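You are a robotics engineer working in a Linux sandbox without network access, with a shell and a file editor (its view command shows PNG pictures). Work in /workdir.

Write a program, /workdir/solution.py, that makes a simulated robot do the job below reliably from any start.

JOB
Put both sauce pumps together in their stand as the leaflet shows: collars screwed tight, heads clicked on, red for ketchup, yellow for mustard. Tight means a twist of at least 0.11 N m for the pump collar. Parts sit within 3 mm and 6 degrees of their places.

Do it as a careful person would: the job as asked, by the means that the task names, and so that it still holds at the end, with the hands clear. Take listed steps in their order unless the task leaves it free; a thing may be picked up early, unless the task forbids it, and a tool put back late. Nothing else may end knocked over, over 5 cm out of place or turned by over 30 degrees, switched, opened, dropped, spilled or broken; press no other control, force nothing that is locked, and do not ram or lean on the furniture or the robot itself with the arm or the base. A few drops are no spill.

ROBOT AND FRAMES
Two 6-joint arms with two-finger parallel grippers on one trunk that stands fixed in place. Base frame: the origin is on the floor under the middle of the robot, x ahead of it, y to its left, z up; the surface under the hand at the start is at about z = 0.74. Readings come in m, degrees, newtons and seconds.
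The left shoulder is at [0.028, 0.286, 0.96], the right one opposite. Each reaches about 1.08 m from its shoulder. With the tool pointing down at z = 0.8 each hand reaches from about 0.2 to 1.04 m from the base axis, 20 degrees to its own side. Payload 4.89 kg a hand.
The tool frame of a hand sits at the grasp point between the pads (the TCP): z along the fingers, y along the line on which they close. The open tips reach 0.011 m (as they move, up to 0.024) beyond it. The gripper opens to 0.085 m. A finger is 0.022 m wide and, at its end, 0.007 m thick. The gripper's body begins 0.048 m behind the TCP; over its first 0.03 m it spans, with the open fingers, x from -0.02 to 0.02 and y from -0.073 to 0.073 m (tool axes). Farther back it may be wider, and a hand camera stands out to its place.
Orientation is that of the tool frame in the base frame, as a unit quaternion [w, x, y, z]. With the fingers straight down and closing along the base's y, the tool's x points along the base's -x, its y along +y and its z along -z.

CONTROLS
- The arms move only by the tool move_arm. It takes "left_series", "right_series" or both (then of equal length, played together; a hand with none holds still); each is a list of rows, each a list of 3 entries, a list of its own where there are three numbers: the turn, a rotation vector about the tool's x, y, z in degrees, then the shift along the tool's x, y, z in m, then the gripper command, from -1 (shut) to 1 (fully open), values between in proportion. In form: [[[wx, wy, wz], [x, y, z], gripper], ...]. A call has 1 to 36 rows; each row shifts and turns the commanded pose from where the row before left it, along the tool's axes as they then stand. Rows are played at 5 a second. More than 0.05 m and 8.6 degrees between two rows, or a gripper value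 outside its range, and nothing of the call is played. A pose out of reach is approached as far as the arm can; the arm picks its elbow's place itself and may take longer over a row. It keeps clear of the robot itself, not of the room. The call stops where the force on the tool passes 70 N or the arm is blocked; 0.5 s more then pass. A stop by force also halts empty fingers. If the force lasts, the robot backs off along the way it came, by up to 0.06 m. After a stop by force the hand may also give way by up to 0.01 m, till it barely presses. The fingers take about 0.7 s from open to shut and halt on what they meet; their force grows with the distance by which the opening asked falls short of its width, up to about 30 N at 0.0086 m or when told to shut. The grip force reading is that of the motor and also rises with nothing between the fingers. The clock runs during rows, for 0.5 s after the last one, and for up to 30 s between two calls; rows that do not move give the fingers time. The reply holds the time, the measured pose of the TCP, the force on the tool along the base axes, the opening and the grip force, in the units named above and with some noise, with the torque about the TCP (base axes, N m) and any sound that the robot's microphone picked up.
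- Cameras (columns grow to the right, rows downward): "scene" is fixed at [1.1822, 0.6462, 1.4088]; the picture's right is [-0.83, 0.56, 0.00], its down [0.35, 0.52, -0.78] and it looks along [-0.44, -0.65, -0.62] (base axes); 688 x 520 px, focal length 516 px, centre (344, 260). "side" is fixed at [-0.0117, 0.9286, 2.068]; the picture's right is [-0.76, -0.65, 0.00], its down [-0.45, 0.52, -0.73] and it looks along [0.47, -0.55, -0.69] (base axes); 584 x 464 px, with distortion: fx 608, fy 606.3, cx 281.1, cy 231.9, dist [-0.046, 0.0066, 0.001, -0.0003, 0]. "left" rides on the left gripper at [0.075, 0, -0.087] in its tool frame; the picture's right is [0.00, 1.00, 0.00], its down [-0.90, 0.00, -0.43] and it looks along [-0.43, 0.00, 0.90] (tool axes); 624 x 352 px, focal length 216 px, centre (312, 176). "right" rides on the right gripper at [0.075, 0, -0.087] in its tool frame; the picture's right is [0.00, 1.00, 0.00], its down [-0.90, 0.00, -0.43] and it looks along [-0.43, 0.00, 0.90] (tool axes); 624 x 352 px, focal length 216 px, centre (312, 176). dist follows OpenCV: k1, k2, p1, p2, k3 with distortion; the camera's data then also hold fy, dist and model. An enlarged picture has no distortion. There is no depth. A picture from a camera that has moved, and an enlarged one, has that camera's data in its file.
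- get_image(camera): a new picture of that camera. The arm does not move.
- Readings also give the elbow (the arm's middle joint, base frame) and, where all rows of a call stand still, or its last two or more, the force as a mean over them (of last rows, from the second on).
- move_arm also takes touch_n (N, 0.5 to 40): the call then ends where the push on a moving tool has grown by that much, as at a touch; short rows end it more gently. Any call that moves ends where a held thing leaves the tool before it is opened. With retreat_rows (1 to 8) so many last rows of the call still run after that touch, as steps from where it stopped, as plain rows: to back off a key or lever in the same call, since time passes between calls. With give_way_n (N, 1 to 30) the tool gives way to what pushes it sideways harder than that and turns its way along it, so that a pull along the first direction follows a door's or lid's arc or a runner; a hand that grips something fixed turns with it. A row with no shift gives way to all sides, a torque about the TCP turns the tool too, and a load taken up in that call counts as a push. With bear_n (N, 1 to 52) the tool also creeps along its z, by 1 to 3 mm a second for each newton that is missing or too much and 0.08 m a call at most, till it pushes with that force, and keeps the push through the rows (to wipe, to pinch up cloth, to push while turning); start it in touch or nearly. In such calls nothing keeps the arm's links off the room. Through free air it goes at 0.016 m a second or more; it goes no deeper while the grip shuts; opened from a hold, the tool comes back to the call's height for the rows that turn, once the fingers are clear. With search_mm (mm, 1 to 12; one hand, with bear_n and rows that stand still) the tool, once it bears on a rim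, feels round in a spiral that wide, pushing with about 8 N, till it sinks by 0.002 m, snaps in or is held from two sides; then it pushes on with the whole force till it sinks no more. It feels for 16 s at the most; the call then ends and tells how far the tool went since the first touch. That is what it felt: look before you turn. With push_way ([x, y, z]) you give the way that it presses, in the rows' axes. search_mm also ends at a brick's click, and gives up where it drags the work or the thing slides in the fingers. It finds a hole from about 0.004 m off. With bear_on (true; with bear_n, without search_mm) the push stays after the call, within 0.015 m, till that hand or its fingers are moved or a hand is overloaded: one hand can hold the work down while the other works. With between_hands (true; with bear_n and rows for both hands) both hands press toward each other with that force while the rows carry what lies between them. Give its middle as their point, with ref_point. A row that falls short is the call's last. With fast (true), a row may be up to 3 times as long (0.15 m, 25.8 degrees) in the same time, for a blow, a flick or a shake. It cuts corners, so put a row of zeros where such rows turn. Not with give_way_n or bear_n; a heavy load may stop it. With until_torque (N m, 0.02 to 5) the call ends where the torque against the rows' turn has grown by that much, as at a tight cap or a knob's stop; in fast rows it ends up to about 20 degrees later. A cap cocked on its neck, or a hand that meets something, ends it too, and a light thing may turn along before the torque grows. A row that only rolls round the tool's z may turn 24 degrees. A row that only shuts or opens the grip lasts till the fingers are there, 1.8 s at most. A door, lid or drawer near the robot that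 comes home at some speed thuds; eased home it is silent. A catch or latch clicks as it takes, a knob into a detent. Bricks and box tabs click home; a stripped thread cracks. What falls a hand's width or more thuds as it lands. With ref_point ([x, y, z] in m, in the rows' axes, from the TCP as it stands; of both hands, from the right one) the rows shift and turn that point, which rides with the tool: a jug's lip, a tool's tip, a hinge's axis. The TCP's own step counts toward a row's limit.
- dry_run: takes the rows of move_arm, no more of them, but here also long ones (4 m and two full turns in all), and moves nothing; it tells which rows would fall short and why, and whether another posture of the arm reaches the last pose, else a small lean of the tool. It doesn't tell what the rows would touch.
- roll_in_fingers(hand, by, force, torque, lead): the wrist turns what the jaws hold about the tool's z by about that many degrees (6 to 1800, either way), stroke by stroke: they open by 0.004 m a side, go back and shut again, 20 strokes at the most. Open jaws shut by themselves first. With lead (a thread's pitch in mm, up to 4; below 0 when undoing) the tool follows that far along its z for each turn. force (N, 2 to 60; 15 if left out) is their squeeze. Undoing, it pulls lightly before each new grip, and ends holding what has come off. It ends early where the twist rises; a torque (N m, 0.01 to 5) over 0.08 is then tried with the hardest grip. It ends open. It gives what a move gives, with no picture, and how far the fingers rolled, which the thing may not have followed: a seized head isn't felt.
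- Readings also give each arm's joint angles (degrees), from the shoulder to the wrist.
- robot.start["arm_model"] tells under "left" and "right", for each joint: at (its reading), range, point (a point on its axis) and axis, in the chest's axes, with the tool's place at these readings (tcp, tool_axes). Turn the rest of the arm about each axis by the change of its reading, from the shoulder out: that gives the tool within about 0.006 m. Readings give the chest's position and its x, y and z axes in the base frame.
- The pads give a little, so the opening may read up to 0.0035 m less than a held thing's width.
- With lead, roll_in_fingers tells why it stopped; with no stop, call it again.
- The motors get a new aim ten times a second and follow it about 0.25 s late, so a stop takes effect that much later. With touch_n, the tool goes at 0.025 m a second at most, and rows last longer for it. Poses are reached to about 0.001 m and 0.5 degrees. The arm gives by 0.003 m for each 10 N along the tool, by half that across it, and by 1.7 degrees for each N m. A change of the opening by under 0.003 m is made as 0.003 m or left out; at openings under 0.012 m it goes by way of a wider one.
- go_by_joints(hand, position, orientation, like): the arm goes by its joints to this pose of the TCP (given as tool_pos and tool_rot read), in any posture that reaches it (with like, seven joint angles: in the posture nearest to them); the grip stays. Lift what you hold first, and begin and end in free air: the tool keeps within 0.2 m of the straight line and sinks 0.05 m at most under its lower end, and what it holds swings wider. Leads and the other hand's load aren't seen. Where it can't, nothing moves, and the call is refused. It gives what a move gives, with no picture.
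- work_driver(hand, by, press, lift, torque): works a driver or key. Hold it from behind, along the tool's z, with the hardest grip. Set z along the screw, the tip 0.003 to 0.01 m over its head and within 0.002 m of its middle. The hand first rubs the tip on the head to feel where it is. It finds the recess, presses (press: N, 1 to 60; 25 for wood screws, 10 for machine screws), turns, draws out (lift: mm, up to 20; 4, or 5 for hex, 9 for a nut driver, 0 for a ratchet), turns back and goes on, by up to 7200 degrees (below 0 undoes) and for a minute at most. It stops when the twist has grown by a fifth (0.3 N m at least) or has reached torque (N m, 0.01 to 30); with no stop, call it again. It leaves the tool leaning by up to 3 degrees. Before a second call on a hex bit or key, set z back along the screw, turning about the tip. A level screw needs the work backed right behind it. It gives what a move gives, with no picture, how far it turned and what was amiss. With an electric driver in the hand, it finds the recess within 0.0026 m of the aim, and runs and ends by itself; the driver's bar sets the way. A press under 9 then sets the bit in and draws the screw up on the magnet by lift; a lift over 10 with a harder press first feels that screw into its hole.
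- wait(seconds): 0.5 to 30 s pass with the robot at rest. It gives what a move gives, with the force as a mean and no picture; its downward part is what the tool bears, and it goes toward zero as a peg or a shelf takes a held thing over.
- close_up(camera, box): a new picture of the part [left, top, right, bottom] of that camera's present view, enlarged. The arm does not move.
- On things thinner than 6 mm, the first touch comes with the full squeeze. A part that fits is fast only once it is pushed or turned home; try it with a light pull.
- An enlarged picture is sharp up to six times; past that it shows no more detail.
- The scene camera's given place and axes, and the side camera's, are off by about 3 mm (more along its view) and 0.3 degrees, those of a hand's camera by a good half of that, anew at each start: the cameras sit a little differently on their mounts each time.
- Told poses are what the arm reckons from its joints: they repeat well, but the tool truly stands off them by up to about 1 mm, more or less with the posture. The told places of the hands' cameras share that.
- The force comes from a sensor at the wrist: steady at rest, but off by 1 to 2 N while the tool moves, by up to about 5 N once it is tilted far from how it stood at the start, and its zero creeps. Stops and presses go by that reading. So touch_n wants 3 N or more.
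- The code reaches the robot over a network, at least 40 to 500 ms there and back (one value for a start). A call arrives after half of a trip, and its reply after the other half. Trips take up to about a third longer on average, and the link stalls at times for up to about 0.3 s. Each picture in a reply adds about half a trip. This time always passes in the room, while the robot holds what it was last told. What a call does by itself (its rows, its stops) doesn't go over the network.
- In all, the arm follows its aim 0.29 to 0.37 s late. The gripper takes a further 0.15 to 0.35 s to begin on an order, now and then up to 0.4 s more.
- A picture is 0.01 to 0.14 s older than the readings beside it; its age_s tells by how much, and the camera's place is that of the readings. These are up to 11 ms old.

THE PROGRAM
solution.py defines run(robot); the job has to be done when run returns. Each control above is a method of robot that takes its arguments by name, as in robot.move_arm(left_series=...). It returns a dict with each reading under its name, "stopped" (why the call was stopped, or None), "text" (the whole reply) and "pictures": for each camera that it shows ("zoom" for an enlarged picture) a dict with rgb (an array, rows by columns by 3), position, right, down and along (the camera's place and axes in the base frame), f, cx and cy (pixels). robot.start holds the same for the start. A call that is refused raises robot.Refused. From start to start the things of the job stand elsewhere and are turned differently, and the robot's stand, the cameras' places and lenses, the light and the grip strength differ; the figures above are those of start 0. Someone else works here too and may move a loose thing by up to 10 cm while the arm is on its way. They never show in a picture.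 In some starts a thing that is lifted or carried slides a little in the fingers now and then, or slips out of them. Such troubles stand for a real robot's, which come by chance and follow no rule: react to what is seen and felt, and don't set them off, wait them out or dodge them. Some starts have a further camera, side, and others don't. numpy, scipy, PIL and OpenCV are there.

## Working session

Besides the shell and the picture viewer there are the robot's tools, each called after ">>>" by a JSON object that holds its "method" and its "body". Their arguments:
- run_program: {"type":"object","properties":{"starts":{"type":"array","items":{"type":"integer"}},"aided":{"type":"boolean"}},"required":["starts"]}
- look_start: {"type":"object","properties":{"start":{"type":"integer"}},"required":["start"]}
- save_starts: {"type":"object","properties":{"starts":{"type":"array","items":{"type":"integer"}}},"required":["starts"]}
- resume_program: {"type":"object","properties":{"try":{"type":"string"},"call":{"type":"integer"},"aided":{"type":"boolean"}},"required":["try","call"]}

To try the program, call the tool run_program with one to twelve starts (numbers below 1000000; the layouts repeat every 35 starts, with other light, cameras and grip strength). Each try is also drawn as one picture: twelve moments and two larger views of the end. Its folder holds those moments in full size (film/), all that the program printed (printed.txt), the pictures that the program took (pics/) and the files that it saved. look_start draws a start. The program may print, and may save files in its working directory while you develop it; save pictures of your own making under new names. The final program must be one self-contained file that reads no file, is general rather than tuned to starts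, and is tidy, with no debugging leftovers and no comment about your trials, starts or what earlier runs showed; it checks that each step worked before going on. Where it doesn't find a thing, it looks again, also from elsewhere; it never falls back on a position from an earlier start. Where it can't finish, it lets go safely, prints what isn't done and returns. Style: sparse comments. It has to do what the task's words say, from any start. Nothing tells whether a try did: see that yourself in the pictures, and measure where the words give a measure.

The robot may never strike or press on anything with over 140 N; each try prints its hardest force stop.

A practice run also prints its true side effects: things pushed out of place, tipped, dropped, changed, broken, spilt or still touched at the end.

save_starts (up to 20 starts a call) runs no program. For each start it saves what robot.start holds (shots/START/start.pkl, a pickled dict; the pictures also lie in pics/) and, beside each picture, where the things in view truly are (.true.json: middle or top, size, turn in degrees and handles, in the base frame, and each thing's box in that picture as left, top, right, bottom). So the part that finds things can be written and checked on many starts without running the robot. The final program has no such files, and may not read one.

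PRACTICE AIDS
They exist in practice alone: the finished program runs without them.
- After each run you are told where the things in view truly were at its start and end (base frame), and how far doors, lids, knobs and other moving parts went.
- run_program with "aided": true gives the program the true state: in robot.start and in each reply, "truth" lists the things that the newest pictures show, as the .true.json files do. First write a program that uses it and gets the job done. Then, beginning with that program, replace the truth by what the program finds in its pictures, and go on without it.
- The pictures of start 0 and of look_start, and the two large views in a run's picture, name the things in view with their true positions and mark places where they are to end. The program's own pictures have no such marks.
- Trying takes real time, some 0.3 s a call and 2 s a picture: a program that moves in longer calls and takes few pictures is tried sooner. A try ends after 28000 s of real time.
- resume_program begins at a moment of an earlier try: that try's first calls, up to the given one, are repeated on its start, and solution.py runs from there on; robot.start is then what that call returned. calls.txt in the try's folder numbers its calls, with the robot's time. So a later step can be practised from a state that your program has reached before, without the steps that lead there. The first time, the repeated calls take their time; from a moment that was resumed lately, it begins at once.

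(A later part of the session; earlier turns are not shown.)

```bash
cd /workdir; cat src/g_rig.py
```

```text
# ---------------------------------------------------------------- the robot

class Rig(Scene):
    """Moves the arms and takes pictures, and keeps track of both."""

    def __init__(self, robot):
        views = {name: View(robot.start['pictures'][name], np.zeros(3), OPEN) for name in SIDE}
        super().__init__({name: Hand(name, view.tool) for name, view in views.items()})
        self.robot, self.reading, self.lenses = robot, robot.start, views
        for hand in self.hands.values():
            self.compare(hand, hand.aim)

    def read(self, hand, what):
        return np.array(self.reading[f'{hand.name}_{what}'], float)

    def tool(self, hand):
        """The tool's pose as last read, in the frame that its camera's pictures are in."""
        turn = Rotation.from_rotvec(hand.bias[3:], degrees=True) * Rotation.from_quat(np.roll(self.read(hand, 'tool_rot'), -1))
        return pose(self.read(hand, 'tool_pos') + hand.bias[:3], turn.as_rotvec(degrees=True))

    def compare(self, hand, pictured):
        T = self.tool(hand)
        hand.bias = hand.bias + np.r_[pictured[:3, 3] - T[:3, 3], T[:3, :3] @ turn_between(T, pictured)]

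    def take(self, reading, moved=()):
        """Rows go on from the commanded pose, which isn't told: it is reckoned from the rows and the readings."""
        self.reading = reading
        for hand in self.hands.values():
            now, hand.gap = self.tool(hand), float(self.read(hand, 'finger_gap'))
            upset = reading['stopped'] or not close(now, hand.aim, 0.0025, 1.5)
            if upset or hand in moved:
                hand.calm = 0 if upset else hand.calm + 1
                share = 1 / np.clip(hand.calm, 1, 4)
                hand.aim = shifted(hand.aim @ pose(turn=turn_between(hand.aim, now) * share), (now - hand.aim)[:3, 3] * share)
            if hand.held:
                hand.held.T = now @ inverse(hand.hold)
        for hand in self.hands.values():
            if hand.held and hand.gap < min(0.4 * hand.width, 0.004):
                part, hand.held = hand.held, None
                self.things.remove(part)
                raise Missing(f'the {part.kind} has slipped out')

    def play(self, paths, **options):
        """Moves the tools through their poses, and tells whether that went without a stop."""
        count = max(map(len, paths.values()))
        for first in range(0, count, 36):
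            series, moved = {}, []
            for hand, poses in paths.items():
                poses = [hand.aim] + [poses[min(k, len(poses) - 1)] for k in range(first, min(count, first + 36))]
                series[hand.name + '_series'] = [
                    [turn_between(A, B).round(4).tolist(), (inverse(A) @ B)[:3, 3].round(6).tolist(), float(hand.grip)]
                    for A, B in zip(poses, poses[1:])]
                moved += [hand] * any(not close(hand.aim, T, 1e-6, 1e-4) for T in poses)
                hand.aim = poses[-1]
            wanted = {hand: hand.aim for hand in paths}
            try:
                reading = self.robot.move_arm(**series, **options)
            except self.robot.Refused as refusal:
                self.take(self.robot.wait(seconds=0.5))
                raise Trouble(f'a move was refused: {refusal}')
            debug('play', self, paths, options, reading)
            self.take(reading, moved)
            if self.reading['stopped'] or any(not close(hand.aim, T, 0.004, 2) for hand, T in wanted.items()):
                return False
        return True

    def fingers(self, hand, opening):
        hand.ask(opening)
        self.play({hand: [hand.aim]})

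    def creep(self, hand, *legs, touch=5):
        """Goes to each pose in turn, in steps of the given length, until the tool meets something."""
        poses = [hand.aim]
        for goal, step in legs:
            poses += line(poses[-1], goal, step, 3)
        return self.play({hand: poses[1:]}, touch_n=touch)

    def back_off(self, hand, opening, length):
        """Opens the fingers and draws them straight back."""
        hand.held = None
        self.fingers(hand, opening)
        clear, away = hand.aim @ pose(-UP * 0.02), hand.aim @ pose(-UP * length)
        self.play({hand: line(hand.aim, clear, 0.005) + line(clear, away, 0.02) + [away]})

    def go(self, hand, goal, opening=None, make_room=True):
        """Takes a free way to the goal; the other arm is parked if it is in the way."""
        if make_room:
            self.make_room(hand, goal)
        if opening is not None:
            hand.ask(opening)
        try:
            way = self.route(hand, goal)
        except Trouble:
            if not make_room:
                raise
            self.park(self.other(hand))
            way = self.route(hand, goal)
        if not self.play({hand: way}):
            raise Missing(f'the {hand.name} arm was stopped on its way')

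    def make_room(self, hand, *poses):
        if clearance(hand.name, np.array(poses), hand.skin(0.012), self.other_arm(hand), np.inf, -np.inf).min() < 0.015:
            self.park(self.other(hand))

    def park(self, hand):
        goal = frame((0.5, 0.42 * SIDE[hand.name], 1.06), -UP, -EX)
        if not close(hand.aim, goal, 0.01, 5):
            self.go(hand, goal, make_room=False)

    def pixels(self, hand, points):
        local, lens = apply(inverse(self.tool(hand) @ MOUNT), points), self.lenses[hand.name]
        return np.clip(lens.centre + lens.f * local[:, :2] / np.maximum(local[:, 2:], 0.02), 0, lens.size)

    def enlarge(self, hand, middle, share):
        """A new picture of that share of the hand camera's width, round a pixel."""
        size = self.lenses[hand.name].size
        half = np.clip(share, 1 / 6, 1) * size / 2
        middle = np.clip(middle, half, size - half)
        box = np.rint(np.r_[middle - half, middle + half]).astype(int).tolist()
        picture = self.robot.close_up(camera=hand.name, box=box)['pictures']['zoom']
        self.compare(hand, View.camera(picture) @ inverse(MOUNT))
        return picture

    def view(self, hand, picture):
        view = View(picture, hand.mount_error, hand.gap)
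        view.hand += hand_solids(self.other(hand).aim, self.other(hand).gap)
        debug('view', self, hand, view)
        return view

    def look(self, hand, points):
        uv = self.pixels(hand, points)
        share = 1.1 * (np.ptp(uv, axis=0) / self.lenses[hand.name].size).max()
        return self.view(hand, self.enlarge(hand, (uv.min(0) + uv.max(0)) / 2, share))

    def calibrate(self):
        """Finds how each camera sits on its hand, from the open fingers."""
        self.play({hand: line(hand.aim, shifted(hand.aim, UP * (1.05 - hand.aim[2, 3]))) for hand in self.hands.values()})
        for hand in self.hands.values():
            picture = self.enlarge(hand, self.lenses[hand.name].size * (0.5, 0.676), 0.5)
            error, score = mount_error(picture, hand.gap)
            hand.mount_error = error * (score > 0.25)
            debug('note', f'{hand.name} mount {error * 1000} {score:.2f}')

    def scan(self, shift):
        """Pictures of the whole table from above; both arms sweep toward the left."""
        def spot(hand, k):
            side = SIDE[hand.name]
            k = k if side > 0 else 7 - k
            T = frame(np.zeros(3), -UP + EX * 0.25 * (k % 2), -side * EY)
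            return shifted(T, np.array(shift) + ((0.69, 0.87)[k % 2], side * (0.08 * k - 0.03), 1.135) - at(T @ MOUNT))

        hands, views = list(self.hands.values()), []
        for hand in hands[::-1]:
            self.go(hand, spot(hand, 0))
        for k in range(8):
            if k and not self.play({hand: line(hand.aim, spot(hand, k)) for hand in hands}):
                raise Trouble('the arms were stopped over the table')
            for hand in hands:
                column = self.pixels(hand, np.array([(0.8, hand.aim[1, 3], TABLE)]))[0, 0]
                views.append(self.view(hand, self.enlarge(hand, (column, 0), 0.564)))
                views[-1].hand += hand.held.solids() if hand.held else []
        return views
```

```bash
cd /workdir; cat src/h_job.py
```

```text
# ---------------------------------------------------------------- the job

SEARCH_ORDER = (*FLAT, 'jar', 'cover', 'head', 'barrel', 'collar', 'plunger', 'spring', 'ball')
SCAN_SHIFTS = ((0, 0, 0), (-0.06, 0.04, 0), (-0.12, -0.04, 0))
LANDMARKS = {'jar': 'stand', 'cover': 'jar', 'barrel': 'cover', 'ball': 'barrel', 'spring': 'barrel', 'plunger': 'barrel',
             'collar': 'barrel', 'head': 'cover'}
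PROBES = np.vstack([around(0.0012, 0, 6), around(0.0023, 0, 12)])
PITCH, TIGHT, TIGHT_HEIGHT = 0.003, 0.18, 94.5
ATTEMPTS = 9


def holds(gap, width):
    return max(0.45 * width, width - 0.007) < gap < width + 0.007


class Job(Rig):
    def __init__(self, robot):
        super().__init__(robot)
        self.pumps = [Pump(colour) for colour in WELLS]
        self.mistaken, self.refused, self.shifts = [], [], cycle(SCAN_SHIFTS)

    def loose(self, *kinds):
        taken = [part for pump in self.pumps for part in pump.built()] + [hand.held for hand in self.hands.values()]
        return [thing for thing in self.things if thing.kind in kinds and thing not in taken]

    def others(self, *without):
        return solids_of([thing for thing in self.things if thing not in without])

    def nearest_hand(self, point):
        return self.hands['left' if point[1] > 0 else 'right']

    # ------------------------------------------------------------ looking round

    def survey(self):
        """Finds everything that is neither held nor on a pump, and tells whether that was all."""
        search = Search(self.scan(next(self.shifts)), (0.44, -0.64), (1.12, 0.64))
        built = [part for pump in self.pumps for part in pump.built()]
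        held = [hand.held for hand in self.hands.values() if hand.held]
        known = [thing for thing in self.loose(*SEARCH_ORDER) if search.confirms(thing, self.others(thing))]
        for thing in known + built:
            search.explain(thing)

        def credible(thing):
            return not any(kind == thing.kind and np.linalg.norm(thing.middle - place) < 0.008 for kind, place in self.mistaken)

        for kind in SEARCH_ORDER:
            count = (1 if kind in FLAT else 2) - sum(thing.kind == kind for thing in known + held)
            known += search.find(kind, count, known, credible) if count else []
            if kind == 'stand':
                self.set_stand([thing for thing in known if thing.kind == kind])
                known += built
        self.things = known + held
        debug('survey', self, search.views)
        return len(self.things) == len(FLAT) + 2 * len(SEATS)

    def set_stand(self, found):
        if not found:
            raise Missing('the stand is not to be seen')
        stand = found[0]
        stand.T = frame((*stand.T[:2, 3], TABLE), UP, stand.T[:3, 0])
        for pump in self.pumps:
            for part in pump.built():
                part.T = stand.T @ inverse(pump.parts['stand'].T) @ part.T
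            pump.parts['stand'] = stand

    def look_round(self):
        if not self.survey():
            self.survey()

    def choose(self, pump, kind):
        """A part that lies on the pump already; else a head by its colour, or the part from that head's board."""
        parts = [part for part in self.loose(kind) if kind != 'head' or part.colour == pump.colour]
        if not parts:
            self.mistaken = []
            raise Missing(f'no {kind} is to be seen')
        heads = [(head.middle, 1 if head.colour == pump.colour else -1) for head in self.loose('head')]
        return min(parts, key=lambda part: sum(sign * np.linalg.norm(part.middle - place) for place, sign in heads) - 10 * pump.bears(part))

    def inspect(self, hand, part):
        """Measures a loose part, and what is next to it, from close by."""
        points = body(part)
        view = self.look(hand, points + 0.012 * unit(points - part.middle))
        trial, others = Thing(part.kind, part.T), self.others(part)
        spread = freedom((0.003, 0.003, 0.001), (1, 1, 5) if part.axis[2] > 0.999 else 4)
        refit(fit(trial, [view], spread, others, 600), [view], spread, others, trial.axis[2] < 0.7)
        score = judge(trial, [view], others)
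        debug('fit', self, 'inspect', [view], trial, part.T, others, score)
        if score < 0.25 or trial.colour != part.colour:
            self.mistaken.append((part.kind, part.middle))
            self.refused.append(hand.aim @ pose(UP * HOVER))
            self.things.remove(part)
            raise Missing(f'the {part.kind} is not where it was')
        for floor in (TABLE, BOARD_TOP):
            if abs(lowest(trial) - floor) < 0.0025:
                ray = trial.middle - view.eye
                trial.T = shifted(trial.T, ray * (floor - lowest(trial)) / min(ray[2], -0.5 * np.linalg.norm(ray)))
        part.T = trial.T
        for thing in self.loose(*SEARCH_ORDER):
            if thing is not part and distance(points, thing.solids()).min() < 0.02:
                trial = fit(Thing(thing.kind, thing.T), [view], freedom((0.002, 0.002, 0), 0), self.others(thing))
                thing.T = trial.T if trial.score > 0.4 and trial.seen > 0.05 else thing.T

    # ------------------------------------------------------------ picking up

    def hover(self, part, pump):
        """Brings a hand over a part, in a way that suits where it is to go, and returns the grasp, if there is any."""
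        lift, hand = 0.05, None
        if pump and pump.bears(part):
            lift = max(lift, pump.mouth(part.kind)[2, 3] - lowest(part) + ABOVE_MOUTH)
        for looks_taken in range(5):
            grasp = hand and self.grasp(part, [hand], pump, lift, self.refused)
            grasp = grasp or self.grasp(part, list(self.hands.values()), pump, lift, self.refused)
            if grasp is None or grasp.hand is hand and close(hand.aim, grasp.hover, 0.012 * looks_taken, 10 * looks_taken):
                return grasp
            hand = grasp.hand
            debug('grasp', self, part, grasp)
            if pump:
                way = self.placing(hand, part, inverse(part.T) @ grasp.T, grasp.width, pump)[1]
                self.post_watcher(hand, pump, part.kind, way.hover, way.final, way.away, grasp.hover, grasp.T)
            self.make_room(hand, grasp.T, grasp.lifted)
            self.go(hand, grasp.hover, grasp.opening)
            self.inspect(hand, part)
        raise Trouble(f'the {part.kind} does not keep still')

    def pick(self, part, grasp):
        hand = grasp.hand
        hand.ask(grasp.opening)
        self.play({hand: line(hand.aim, grasp.hover, 0.01, 4) + [grasp.hover] * 2})
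        self.creep(hand, (grasp.T @ pose(-UP * 0.008), 0.005), (grasp.T, 0.002))
        if close(self.tool(hand), grasp.T, 0.003, 2):
            if self.reading['stopped']:
                self.play({hand: [shifted(hand.aim, UP * 0.001)]})
            self.fingers(hand, 0)
            debug('note', f'shut {hand.gap * 1000:.1f} for {grasp.width * 1000:.1f}')
            if holds(hand.gap, grasp.width):
                hand.held, hand.hold, hand.width = part, inverse(part.T) @ grasp.T, grasp.width
                if self.creep(hand, (grasp.lifted, 0.005), touch=12):
                    return hand
                self.creep(hand, (grasp.T, 0.003))
        self.refused.append(grasp.T)
        self.back_off(hand, grasp.opening, HOVER)
        raise Missing(f'the {part.kind} could not be taken')

    def set_down(self, hand):
        part = hand.held
        way = self.placing(hand, part, hand.hold, hand.width, None)[1]
        if way is None:
            raise Trouble(f'there is no place for the {part.kind}')
        debug('note', f'set down {part.kind} at {at(way.final) * 1000} tilt {angle((way.final @ inverse(hand.hold))[:3, 2], UP):.0f}')
        self.go(hand, way.hover)
        self.creep(hand, (way.hover, 1), (shifted(way.final, UP * 0.006), 0.004), (shifted(way.final, -UP * 0.002), 0.001), touch=4)
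        self.back_off(hand, way.opening, BACK_OFF)
        self.refused = []

    def free_up(self, part):
        """Moves a part that cannot be taken as it lies to a better place, or else what is next to it."""
        hand = self.nearest_hand(part.middle)
        self.go(hand, self.viewpoint(hand, body(part), 0.18, (80, 60)), OPEN)
        self.inspect(hand, part)
        for thing in sorted(self.loose(*SEATS), key=lambda thing: np.linalg.norm(thing.middle - part.middle)):
            grasp = np.linalg.norm(thing.middle - part.middle) < 0.11 and self.hover(thing, None)
            if grasp:
                return self.set_down(self.pick(thing, grasp))

    def fetch(self, pump, kind):
        """Takes the next part for a pump, and returns the hand that has it."""
        part = self.choose(pump, kind)
        grasp = self.hover(part, pump)
        if grasp is None:
            self.free_up(part)
            grasp = self.hover(part, pump)
        if grasp is None:
            self.refused = []
            raise Trouble(f'the {kind} cannot be taken as it lies')
        return self.pick(part, grasp)

    # ------------------------------------------------------------ measuring at the pump

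    def post_watcher(self, hand, pump, kind, T, *more):
        """Brings the other camera to where it sees the mouth from the side, across this hand's view from T and out of its way."""
        watcher, mouth = self.other(hand), pump.mouth(kind)[:3, 3]
        points = mouth + np.vstack([around(0.012, z) for z in (0.002, 0.02)])
        avoid = [solid for P in (T, shifted(T, UP * 0.05), *more) for solid in arm_solids(hand.name, P, OPEN)]
        goal = self.viewpoint(watcher, points, 0.27, (25, 38, 55), at(T @ MOUNT) - mouth, avoid, hand_solids(T, 0.04))
        if not close(watcher.aim, goal, 0.01, 3):
            self.go(watcher, goal, OPEN)

    def observe(self, hand, pump, part):
        """Pictures of a part at its pump from both hands, made to agree on where the pump stands."""
        landmark, mouth = pump.parts[LANDMARKS[part.kind]], pump.mouth(part.kind)[:3, 3]
        points, others = body(landmark), self.others(landmark)
        near = (np.linalg.norm((points - mouth)[:, :2], axis=1) < 0.055) & (points[:, 2] > points[:, 2].max() - 0.025)
        points = np.vstack([body(part), points[near]])
        own, side = self.look(hand, points), self.look(self.other(hand), points)
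        turn = {'barrel': 20 if pump.tight else 5, 'stand': 0.3}.get(landmark.kind, 0)
        mine = fit(Thing(landmark.kind, landmark.T), [own], freedom((0.002, 0.002, 0), (0, 0, turn)), others, 600)
        debug('fit', self, 'landmark', [own], mine, landmark.T, others)
        place = mine.T if mine.score > 0.25 and mine.seen > 0.04 else landmark.T
        twin = fit(Thing(landmark.kind, place), [side], freedom(0.002, 0), others, 800)
        debug('fit', self, 'twin', [side], twin, place, others)
        if twin.score < 0.2:
            raise Missing(f'the {landmark.kind} is not where it was')
        side.eye, shift = side.eye + (place - twin.T)[:3, 3], (place - landmark.T)[:3, 3]
        for thing in pump.built() + [part] * (part is not hand.held):
            thing.T = shifted(thing.T, shift)
        landmark.T = place
        if part.kind in ('collar', 'head'):
            plunger = pump.parts['plunger']
            trial = fit(Thing('plunger', plunger.T), [own, side], freedom((0.001, 0.001, 0), (1, 1, 0)), self.others(plunger), 600)
            debug('fit', self, 'stem', [own, side], trial, plunger.T, self.others(plunger))
            plunger.T = trial.T if trial.score > 0.3 and trial.seen > 0.05 else plunger.T
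        return [own, side]

    def measure(self, part, views, *elsewhere):
        """Fits a part near its expected pose, or, failing that, farther from it. Tells whether it was seen."""
        others, best = self.others(part), None
        for k, T in enumerate([part.T, part.T, *elsewhere]):
            spread = freedom(0.005 if k else 0.0015, 0 if part.kind == 'ball' else 8 if k else 2)
            trial = refit(fit(Thing(part.kind, T), views, spread, others, 1500), views, spread * 0.5, others, False)
            best = trial if best is None or trial.score > best.score + 0.03 else best
            if k and best.score > 0.42:
                break
        debug('fit', self, 'part', views, best, part.T, others)
        part.T = best.T if best.score > 0.25 else part.T
        return best.score > 0.25

    def seated(self, hand, pump, part):
        """Looks whether a part sits at its place."""
        if part.kind in ('ball', 'spring'):
            part.T = pump.seat(part.kind)
            return self.in_bore(pump, part) or self.things.remove(part)
        views = self.observe(hand, pump, part)
        seat = pump.seat(part.kind, TIGHT_HEIGHT if part.kind == 'collar' and pump.tight else None)
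        if not self.measure(part, views, shifted(seat, UP * 0.008), pump.mouth(part.kind) @ inverse(seat) @ part.T):
            return self.things.remove(part)
        off = (part.T - seat)[:3, 3]
        debug('note', f'seated: off {off * 1000} tilt {angle(part.axis, UP):.1f} yaw {wrap(bearing(part.T[:3, 0]) - bearing(seat[:3, 0])):.1f}')
        askew = part.kind == 'head' and angle(part.T[:3, 0], seat[:3, 0]) > 3.5
        if abs(off[2]) > 0.0025 or np.linalg.norm(off[:2]) > 0.003 or angle(part.axis, UP) > 4.5 or askew:
            return False
        part.T = frame((*part.T[:2, 3], seat[2, 3]), part.axis if part.kind == 'plunger' else UP, part.T[:3, 0])
        return True

    def in_bore(self, pump, part):
        """Looks down the barrel: its foot is black until the ball lies there, and so is its ledge until the spring stands on it."""
        barrel = pump.parts['barrel']
        top, hand = at(barrel.T, z=0.107), self.nearest_hand(barrel.middle)
        self.go(hand, self.viewpoint(hand, top + around(0.005, 0), 0.17, (89.9,)))
        self.play({hand: [hand.aim]})
        view = self.look(hand, top + around(0.024, 0))
        trial = fit(Thing('barrel', barrel.T), [view], freedom((0.002, 0.002, 0), (0, 0, 5)), tries=400)
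        debug('fit', self, 'bore', [view], trial, barrel.T, ())
        if trial.score < 0.25:
            raise Missing('the barrel is not where it was')
        grey, steps = view.rgb.mean(2), np.arange(-1.5, 1.6, 0.25)

        def brightness(r, z, x=0, y=0):
            return np.percentile(sample(grey, view.project(apply(trial.T, (around(r, z, 40) + (x, y, 0)) * MM))[0][None]), 70)

        level = brightness(4, 20) if part.kind == 'ball' else min(brightness(10, 23, x, y) for x in steps for y in steps)
        debug('note', f'bore {part.kind} {level / brightness(11, 55):.2f}')
        return level > 0.5 * brightness(11, 55)

    def landed(self, pump, kind):
        """Looks on the pump for a part that is nowhere on the table, and returns it if it sits right there."""
        part, hand = Thing(kind, pump.seat(kind), pump.colour), self.nearest_hand(pump.seat(kind)[:3, 3])
        part.colour = {'head': pump.colour, 'ball': 'glitter', 'spring': 'glitter', 'plunger': 'dark', 'collar': 'dark'}.get(kind)
        self.things.append(part)
        if kind not in ('ball', 'spring'):
            self.go(hand, self.viewpoint(hand, at(pump.mouth(kind)) + around(0.012, 0.01), 0.2, (55, 70)))
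            self.post_watcher(hand, pump, kind, hand.aim)
        return part if self.seated(hand, pump, part) else None

    # ------------------------------------------------------------ putting on

    def align(self, hand, pump):
        """Brings the held part over its mouth, by what both cameras show."""
        part = hand.held
        way = self.placing(hand, part, hand.hold, hand.width, pump)[1]
        for _ in range(4):
            if way is None:
                break
            self.post_watcher(hand, pump, part.kind, way.hover, way.final, way.away)
            if not close(hand.aim, way.hover, 0.02, 10):
                self.go(hand, shifted(way.hover, UP * 0.025))
            arrived = self.creep(hand, (way.hover, 0.005), (way.hover, 1))
            views = self.observe(hand, pump, part)
            slid = [shifted(part.T, -UP * length) for length in (0.009, 0.018)]
            swung = [turned(part.T, at(hand.aim, z=0.012), hand.aim[:3, 1] * turn) for turn in (-18, 18)]
            if not self.measure(part, views, *slid, *swung):
                break
            hand.hold = inverse(part.T) @ views[0].tool
            way = self.placing(hand, part, hand.hold, hand.width, pump)[1]
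            if arrived and way and close(hand.aim, way.hover, 0.003, 2.5):
                return way
        self.set_down(hand)
        raise Missing(f'the {part.kind} could not be lined up as it was held')

    def lower(self, hand, way, probes):
        """Lowers the held part through its mouth, feeling beside it where it catches, and tells whether it went in."""
        depth = (way.entry - way.final)[2, 3]
        enough, end = depth - 0.001 if hand.held.kind == 'head' else 0.002, shifted(way.final, -UP * 0.0012 * (way.drop == 0))
        legs = [(way.hover, 0.001), (way.hover, 1), (shifted(way.entry, UP * 0.004), 0.004)]
        if depth > 0.02:
            legs += [(shifted(way.entry, -UP * 0.004), 0.0015), (shifted(way.final, UP * 0.008), 0.004)]
        self.creep(hand, *[leg for leg in legs if leg[0][2, 3] > way.final[2, 3]], (end, 0.0015))
        for probe in [*probes, None]:
            short = (self.tool(hand) - way.final)[2, 3]
            debug('note', f'lowered: short {short * 1000:.1f} of depth {depth * 1000:.1f}, drop {way.drop * 1000:.1f}')
            if short < enough or probe is None:
                return short < enough
            start = shifted(way.final, probe + UP * (short + 0.002))
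            self.play({hand: [shifted(hand.aim, UP * 0.002), start, start]})
            self.creep(hand, (shifted(end, probe), 0.0015))

    def click(self, hand, pump, way):
        """Pushes a head home; if the grip is too weak for that, the fingertips press on its top."""
        self.creep(hand, (shifted(hand.aim, -UP * 0.02), 0.0015), touch=24)
        heard, head = 'snap' in self.reading['text'], hand.held
        self.back_off(hand, way.opening, BACK_OFF)
        head.T = pump.seat('head')
        if not heard:
            top = at(head.T, z=head.shape.height + fingertip(0))
            poses = frame(top, -UP, heading(np.arange(0, 360, 30)))
            press = poses[np.argmin(strain(hand.name, poses, shifted(poses, UP * BACK_OFF)) + travel(hand.name, hand.aim, poses))]
            self.go(hand, shifted(press, UP * 0.035))
            self.fingers(hand, 0)
            self.creep(hand, (shifted(press, UP * 0.012), 0.004), (shifted(press, -UP * 0.01), 0.0015), touch=28)
            self.play({hand: line(hand.aim, shifted(press, UP * BACK_OFF), 0.01)})
            self.fingers(hand, OPEN)

    def insert(self, hand, pump):
        part = hand.held
        for probes in ((), PROBES):
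            way = self.align(hand, pump)
            if self.lower(hand, way, probes):
                break
            self.play({hand: line(hand.aim, way.hover, 0.005)})
        else:
            raise Trouble(f'the {part.kind} caught on its way down')
        if part.kind == 'head':
            self.click(hand, pump, way)
        else:
            self.back_off(hand, way.opening, BACK_OFF)
            part.T = shifted(part.T, -UP * way.drop)
        if not self.seated(hand, pump, part):
            raise Missing(f'the {part.kind} does not sit right')
        return part

    def put_on(self, pump, kind):
        hand, part = next((hand for hand in self.hands.values() if hand.held), None), None
        if hand is None and len(self.loose(kind)) < sum(kind not in other.parts for other in self.pumps):
            part = not any(map(pump.bears, self.loose(kind))) and self.landed(pump, kind)
        pump.parts[kind] = part or self.insert(hand or self.fetch(pump, kind), pump)
        self.mistaken, self.refused = [], []

    # ------------------------------------------------------------ the collar

    @contextmanager
    def reached_in(self, hand, goal, opening, length):
        """The hand goes straight on to the goal, and lets go and draws back whatever happens there."""
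        try:
            if not self.creep(hand, (goal @ pose(-UP * length), 0.002), (goal, 0.005)):
                raise Trouble(f'the {hand.name} hand met something at the pump')
            yield
        finally:
            self.back_off(hand, opening, length)

    def clamp(self, hand, width):
        self.fingers(hand, 0)
        debug('note', f'clamp {hand.gap * 1000:.1f}')
        if not holds(hand.gap, width):
            raise Trouble(f'the {hand.name} hand has no hold at the pump')

    def offset(self, hand, thing, points, spread):
        """How far a built part is off its known place, as this hand's camera has it."""
        view = self.look(hand, points)
        trial = fit(Thing(thing.kind, thing.T), [view], spread, self.others(thing), 600)
        debug('fit', self, 'offset', [view], trial, thing.T, self.others(thing))
        if trial.score < 0.2:
            raise Missing(f'the {thing.kind} is not where it was')
        return (trial.T - thing.T)[:3, 3]

    def screw(self, turner, first, span):
        """One stroke on the collar, in small steps once it bites. Tells whether the collar got tight."""
        def turned_on(T, degrees):
            return T @ pose(UP * PITCH * degrees / 360, UP * degrees)

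        self.play({turner: [turner.aim] * 2})
        idle, used, twist, bites = self.read(turner, 'ft_torque')[2], 0, 0, 0
        self.clamp(turner, 0.039)
        while twist < TIGHT and used < span + (12 if bites else -4):
            if bites:
                self.play({turner: [turned_on(turner.aim, 3 if twist > 0.1 else 6)] * 3})
            else:
                rows = [turned_on(turner.aim, turn) for turn in np.linspace(0, span - used, int((span - used) / 8) + 2)[1:]]
                bites = 0 if self.play({turner: rows}, until_torque=0.08) else 5
            used = wrap(bearing(first[:3, 0]) - bearing(turner.aim[:3, 0]) - 150) + 150
            twist = abs(self.read(turner, 'ft_torque')[2] - idle)
            bites = 4 if twist > 0.06 else max(bites - 1, 0)
            debug('note', f'twist {twist:.3f} at {used:.0f}')
        if twist < TIGHT:
            self.fingers(turner, TURN_OPENING)
            self.play({turner: [first @ spin(turn) for turn in np.arange(used, 0, -16)] + [first] * 2})
        return twist >= TIGHT

    def tighten(self, pump):
        """One hand keeps the barrel from turning while the other screws the collar down."""
        cover, collar = pump.parts['cover'], pump.parts['collar']
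        holder, hold, stroke = self.wrench(pump)
        turner, across = self.other(holder), hold[:3, 1]
        debug('note', f'holder {holder.name} way {bearing(hold[:3, 2]):.0f} stroke {len(stroke) * 8 - 8}')
        if clearance(turner.name, turner.aim, turner.skin(0.012), arm_solids(holder.name, hold, OPEN)) < 0.02:
            self.park(turner)
        self.go(holder, hold @ pose(-UP * HOLD_AWAY), HOLD_OPENING)
        off = self.offset(holder, cover, np.vstack([body(cover), body(collar)]), freedom((0.001, 0.002, 0.001), 0, hold[:3, :3]))
        with self.reached_in(holder, shifted(hold, across * (across @ off)), HOLD_OPENING, HOLD_AWAY):
            self.clamp(holder, 0.044)
            self.go(turner, shifted(stroke[0], UP * TURN_AWAY), TURN_OPENING, make_room=False)
            off = self.offset(turner, collar, body(collar) + 0.01 * unit(body(collar) - collar.middle), freedom((0.002, 0.002, 0.001), 0))
            first, span = shifted(stroke[0], (at(collar.T) + off - at(stroke[0])) * (1, 1, 0)), 8 * len(stroke) - 8
            with self.reached_in(turner, first, TURN_OPENING, TURN_AWAY):
                pump.tight = any(self.screw(turner, first, span) for _ in range(1400 // span))
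        collar.T = pump.seat('collar', TIGHT_HEIGHT)
        self.post_watcher(turner, pump, 'collar', turner.aim)
        if not (pump.tight and self.seated(turner, pump, collar)):
            pump.tight = False
            self.things += [collar] * (collar not in self.things)
            raise Trouble('the collar is not down and tight')

    # ------------------------------------------------------------ the whole

    def persist(self, step, *arguments):
        """Does a step; after a mishap does it again, with a new look round where that may help."""
        unsure = not self.things
        for attempt in range(ATTEMPTS):
            try:
                if unsure:
                    self.look_round()
                return step(*arguments)
            except Trouble as trouble:
                print(f'Mishap: {trouble}.')
                unsure = isinstance(trouble, Missing) or attempt % 2 == 1 or not self.things
                debug('trouble', self, trouble)
        raise Trouble('too many mishaps')

    def work(self):
        self.calibrate()
        for kind in SEATS:
            for pump in self.pumps:
                debug('note', f'=== {kind} {pump.colour}')
                self.persist(self.put_on, pump, kind)
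                if kind == 'collar':
                    self.persist(self.tighten, pump)

    def stand_clear(self):
        for hand in self.hands.values():
            with suppress(Trouble):
                if hand.held:
                    self.set_down(hand)
        for hand in self.hands.values():
            with suppress(Trouble):
                self.park(hand)

    def left_to_do(self):
        for pump in self.pumps:
            steps = [f'put on the {kind}' for kind in SEATS if kind not in pump.parts] + ['tighten the collar'] * (not pump.tight)
            if steps:
                yield f'Not done on the {pump.colour} pump: ' + ', '.join(steps) + '.'


def run(robot):
    job = Job(robot)
    with suppress(Trouble):
        job.work()
    job.stand_clear()
    print('\n'.join(job.left_to_do()) or 'Both pumps are assembled.')
```

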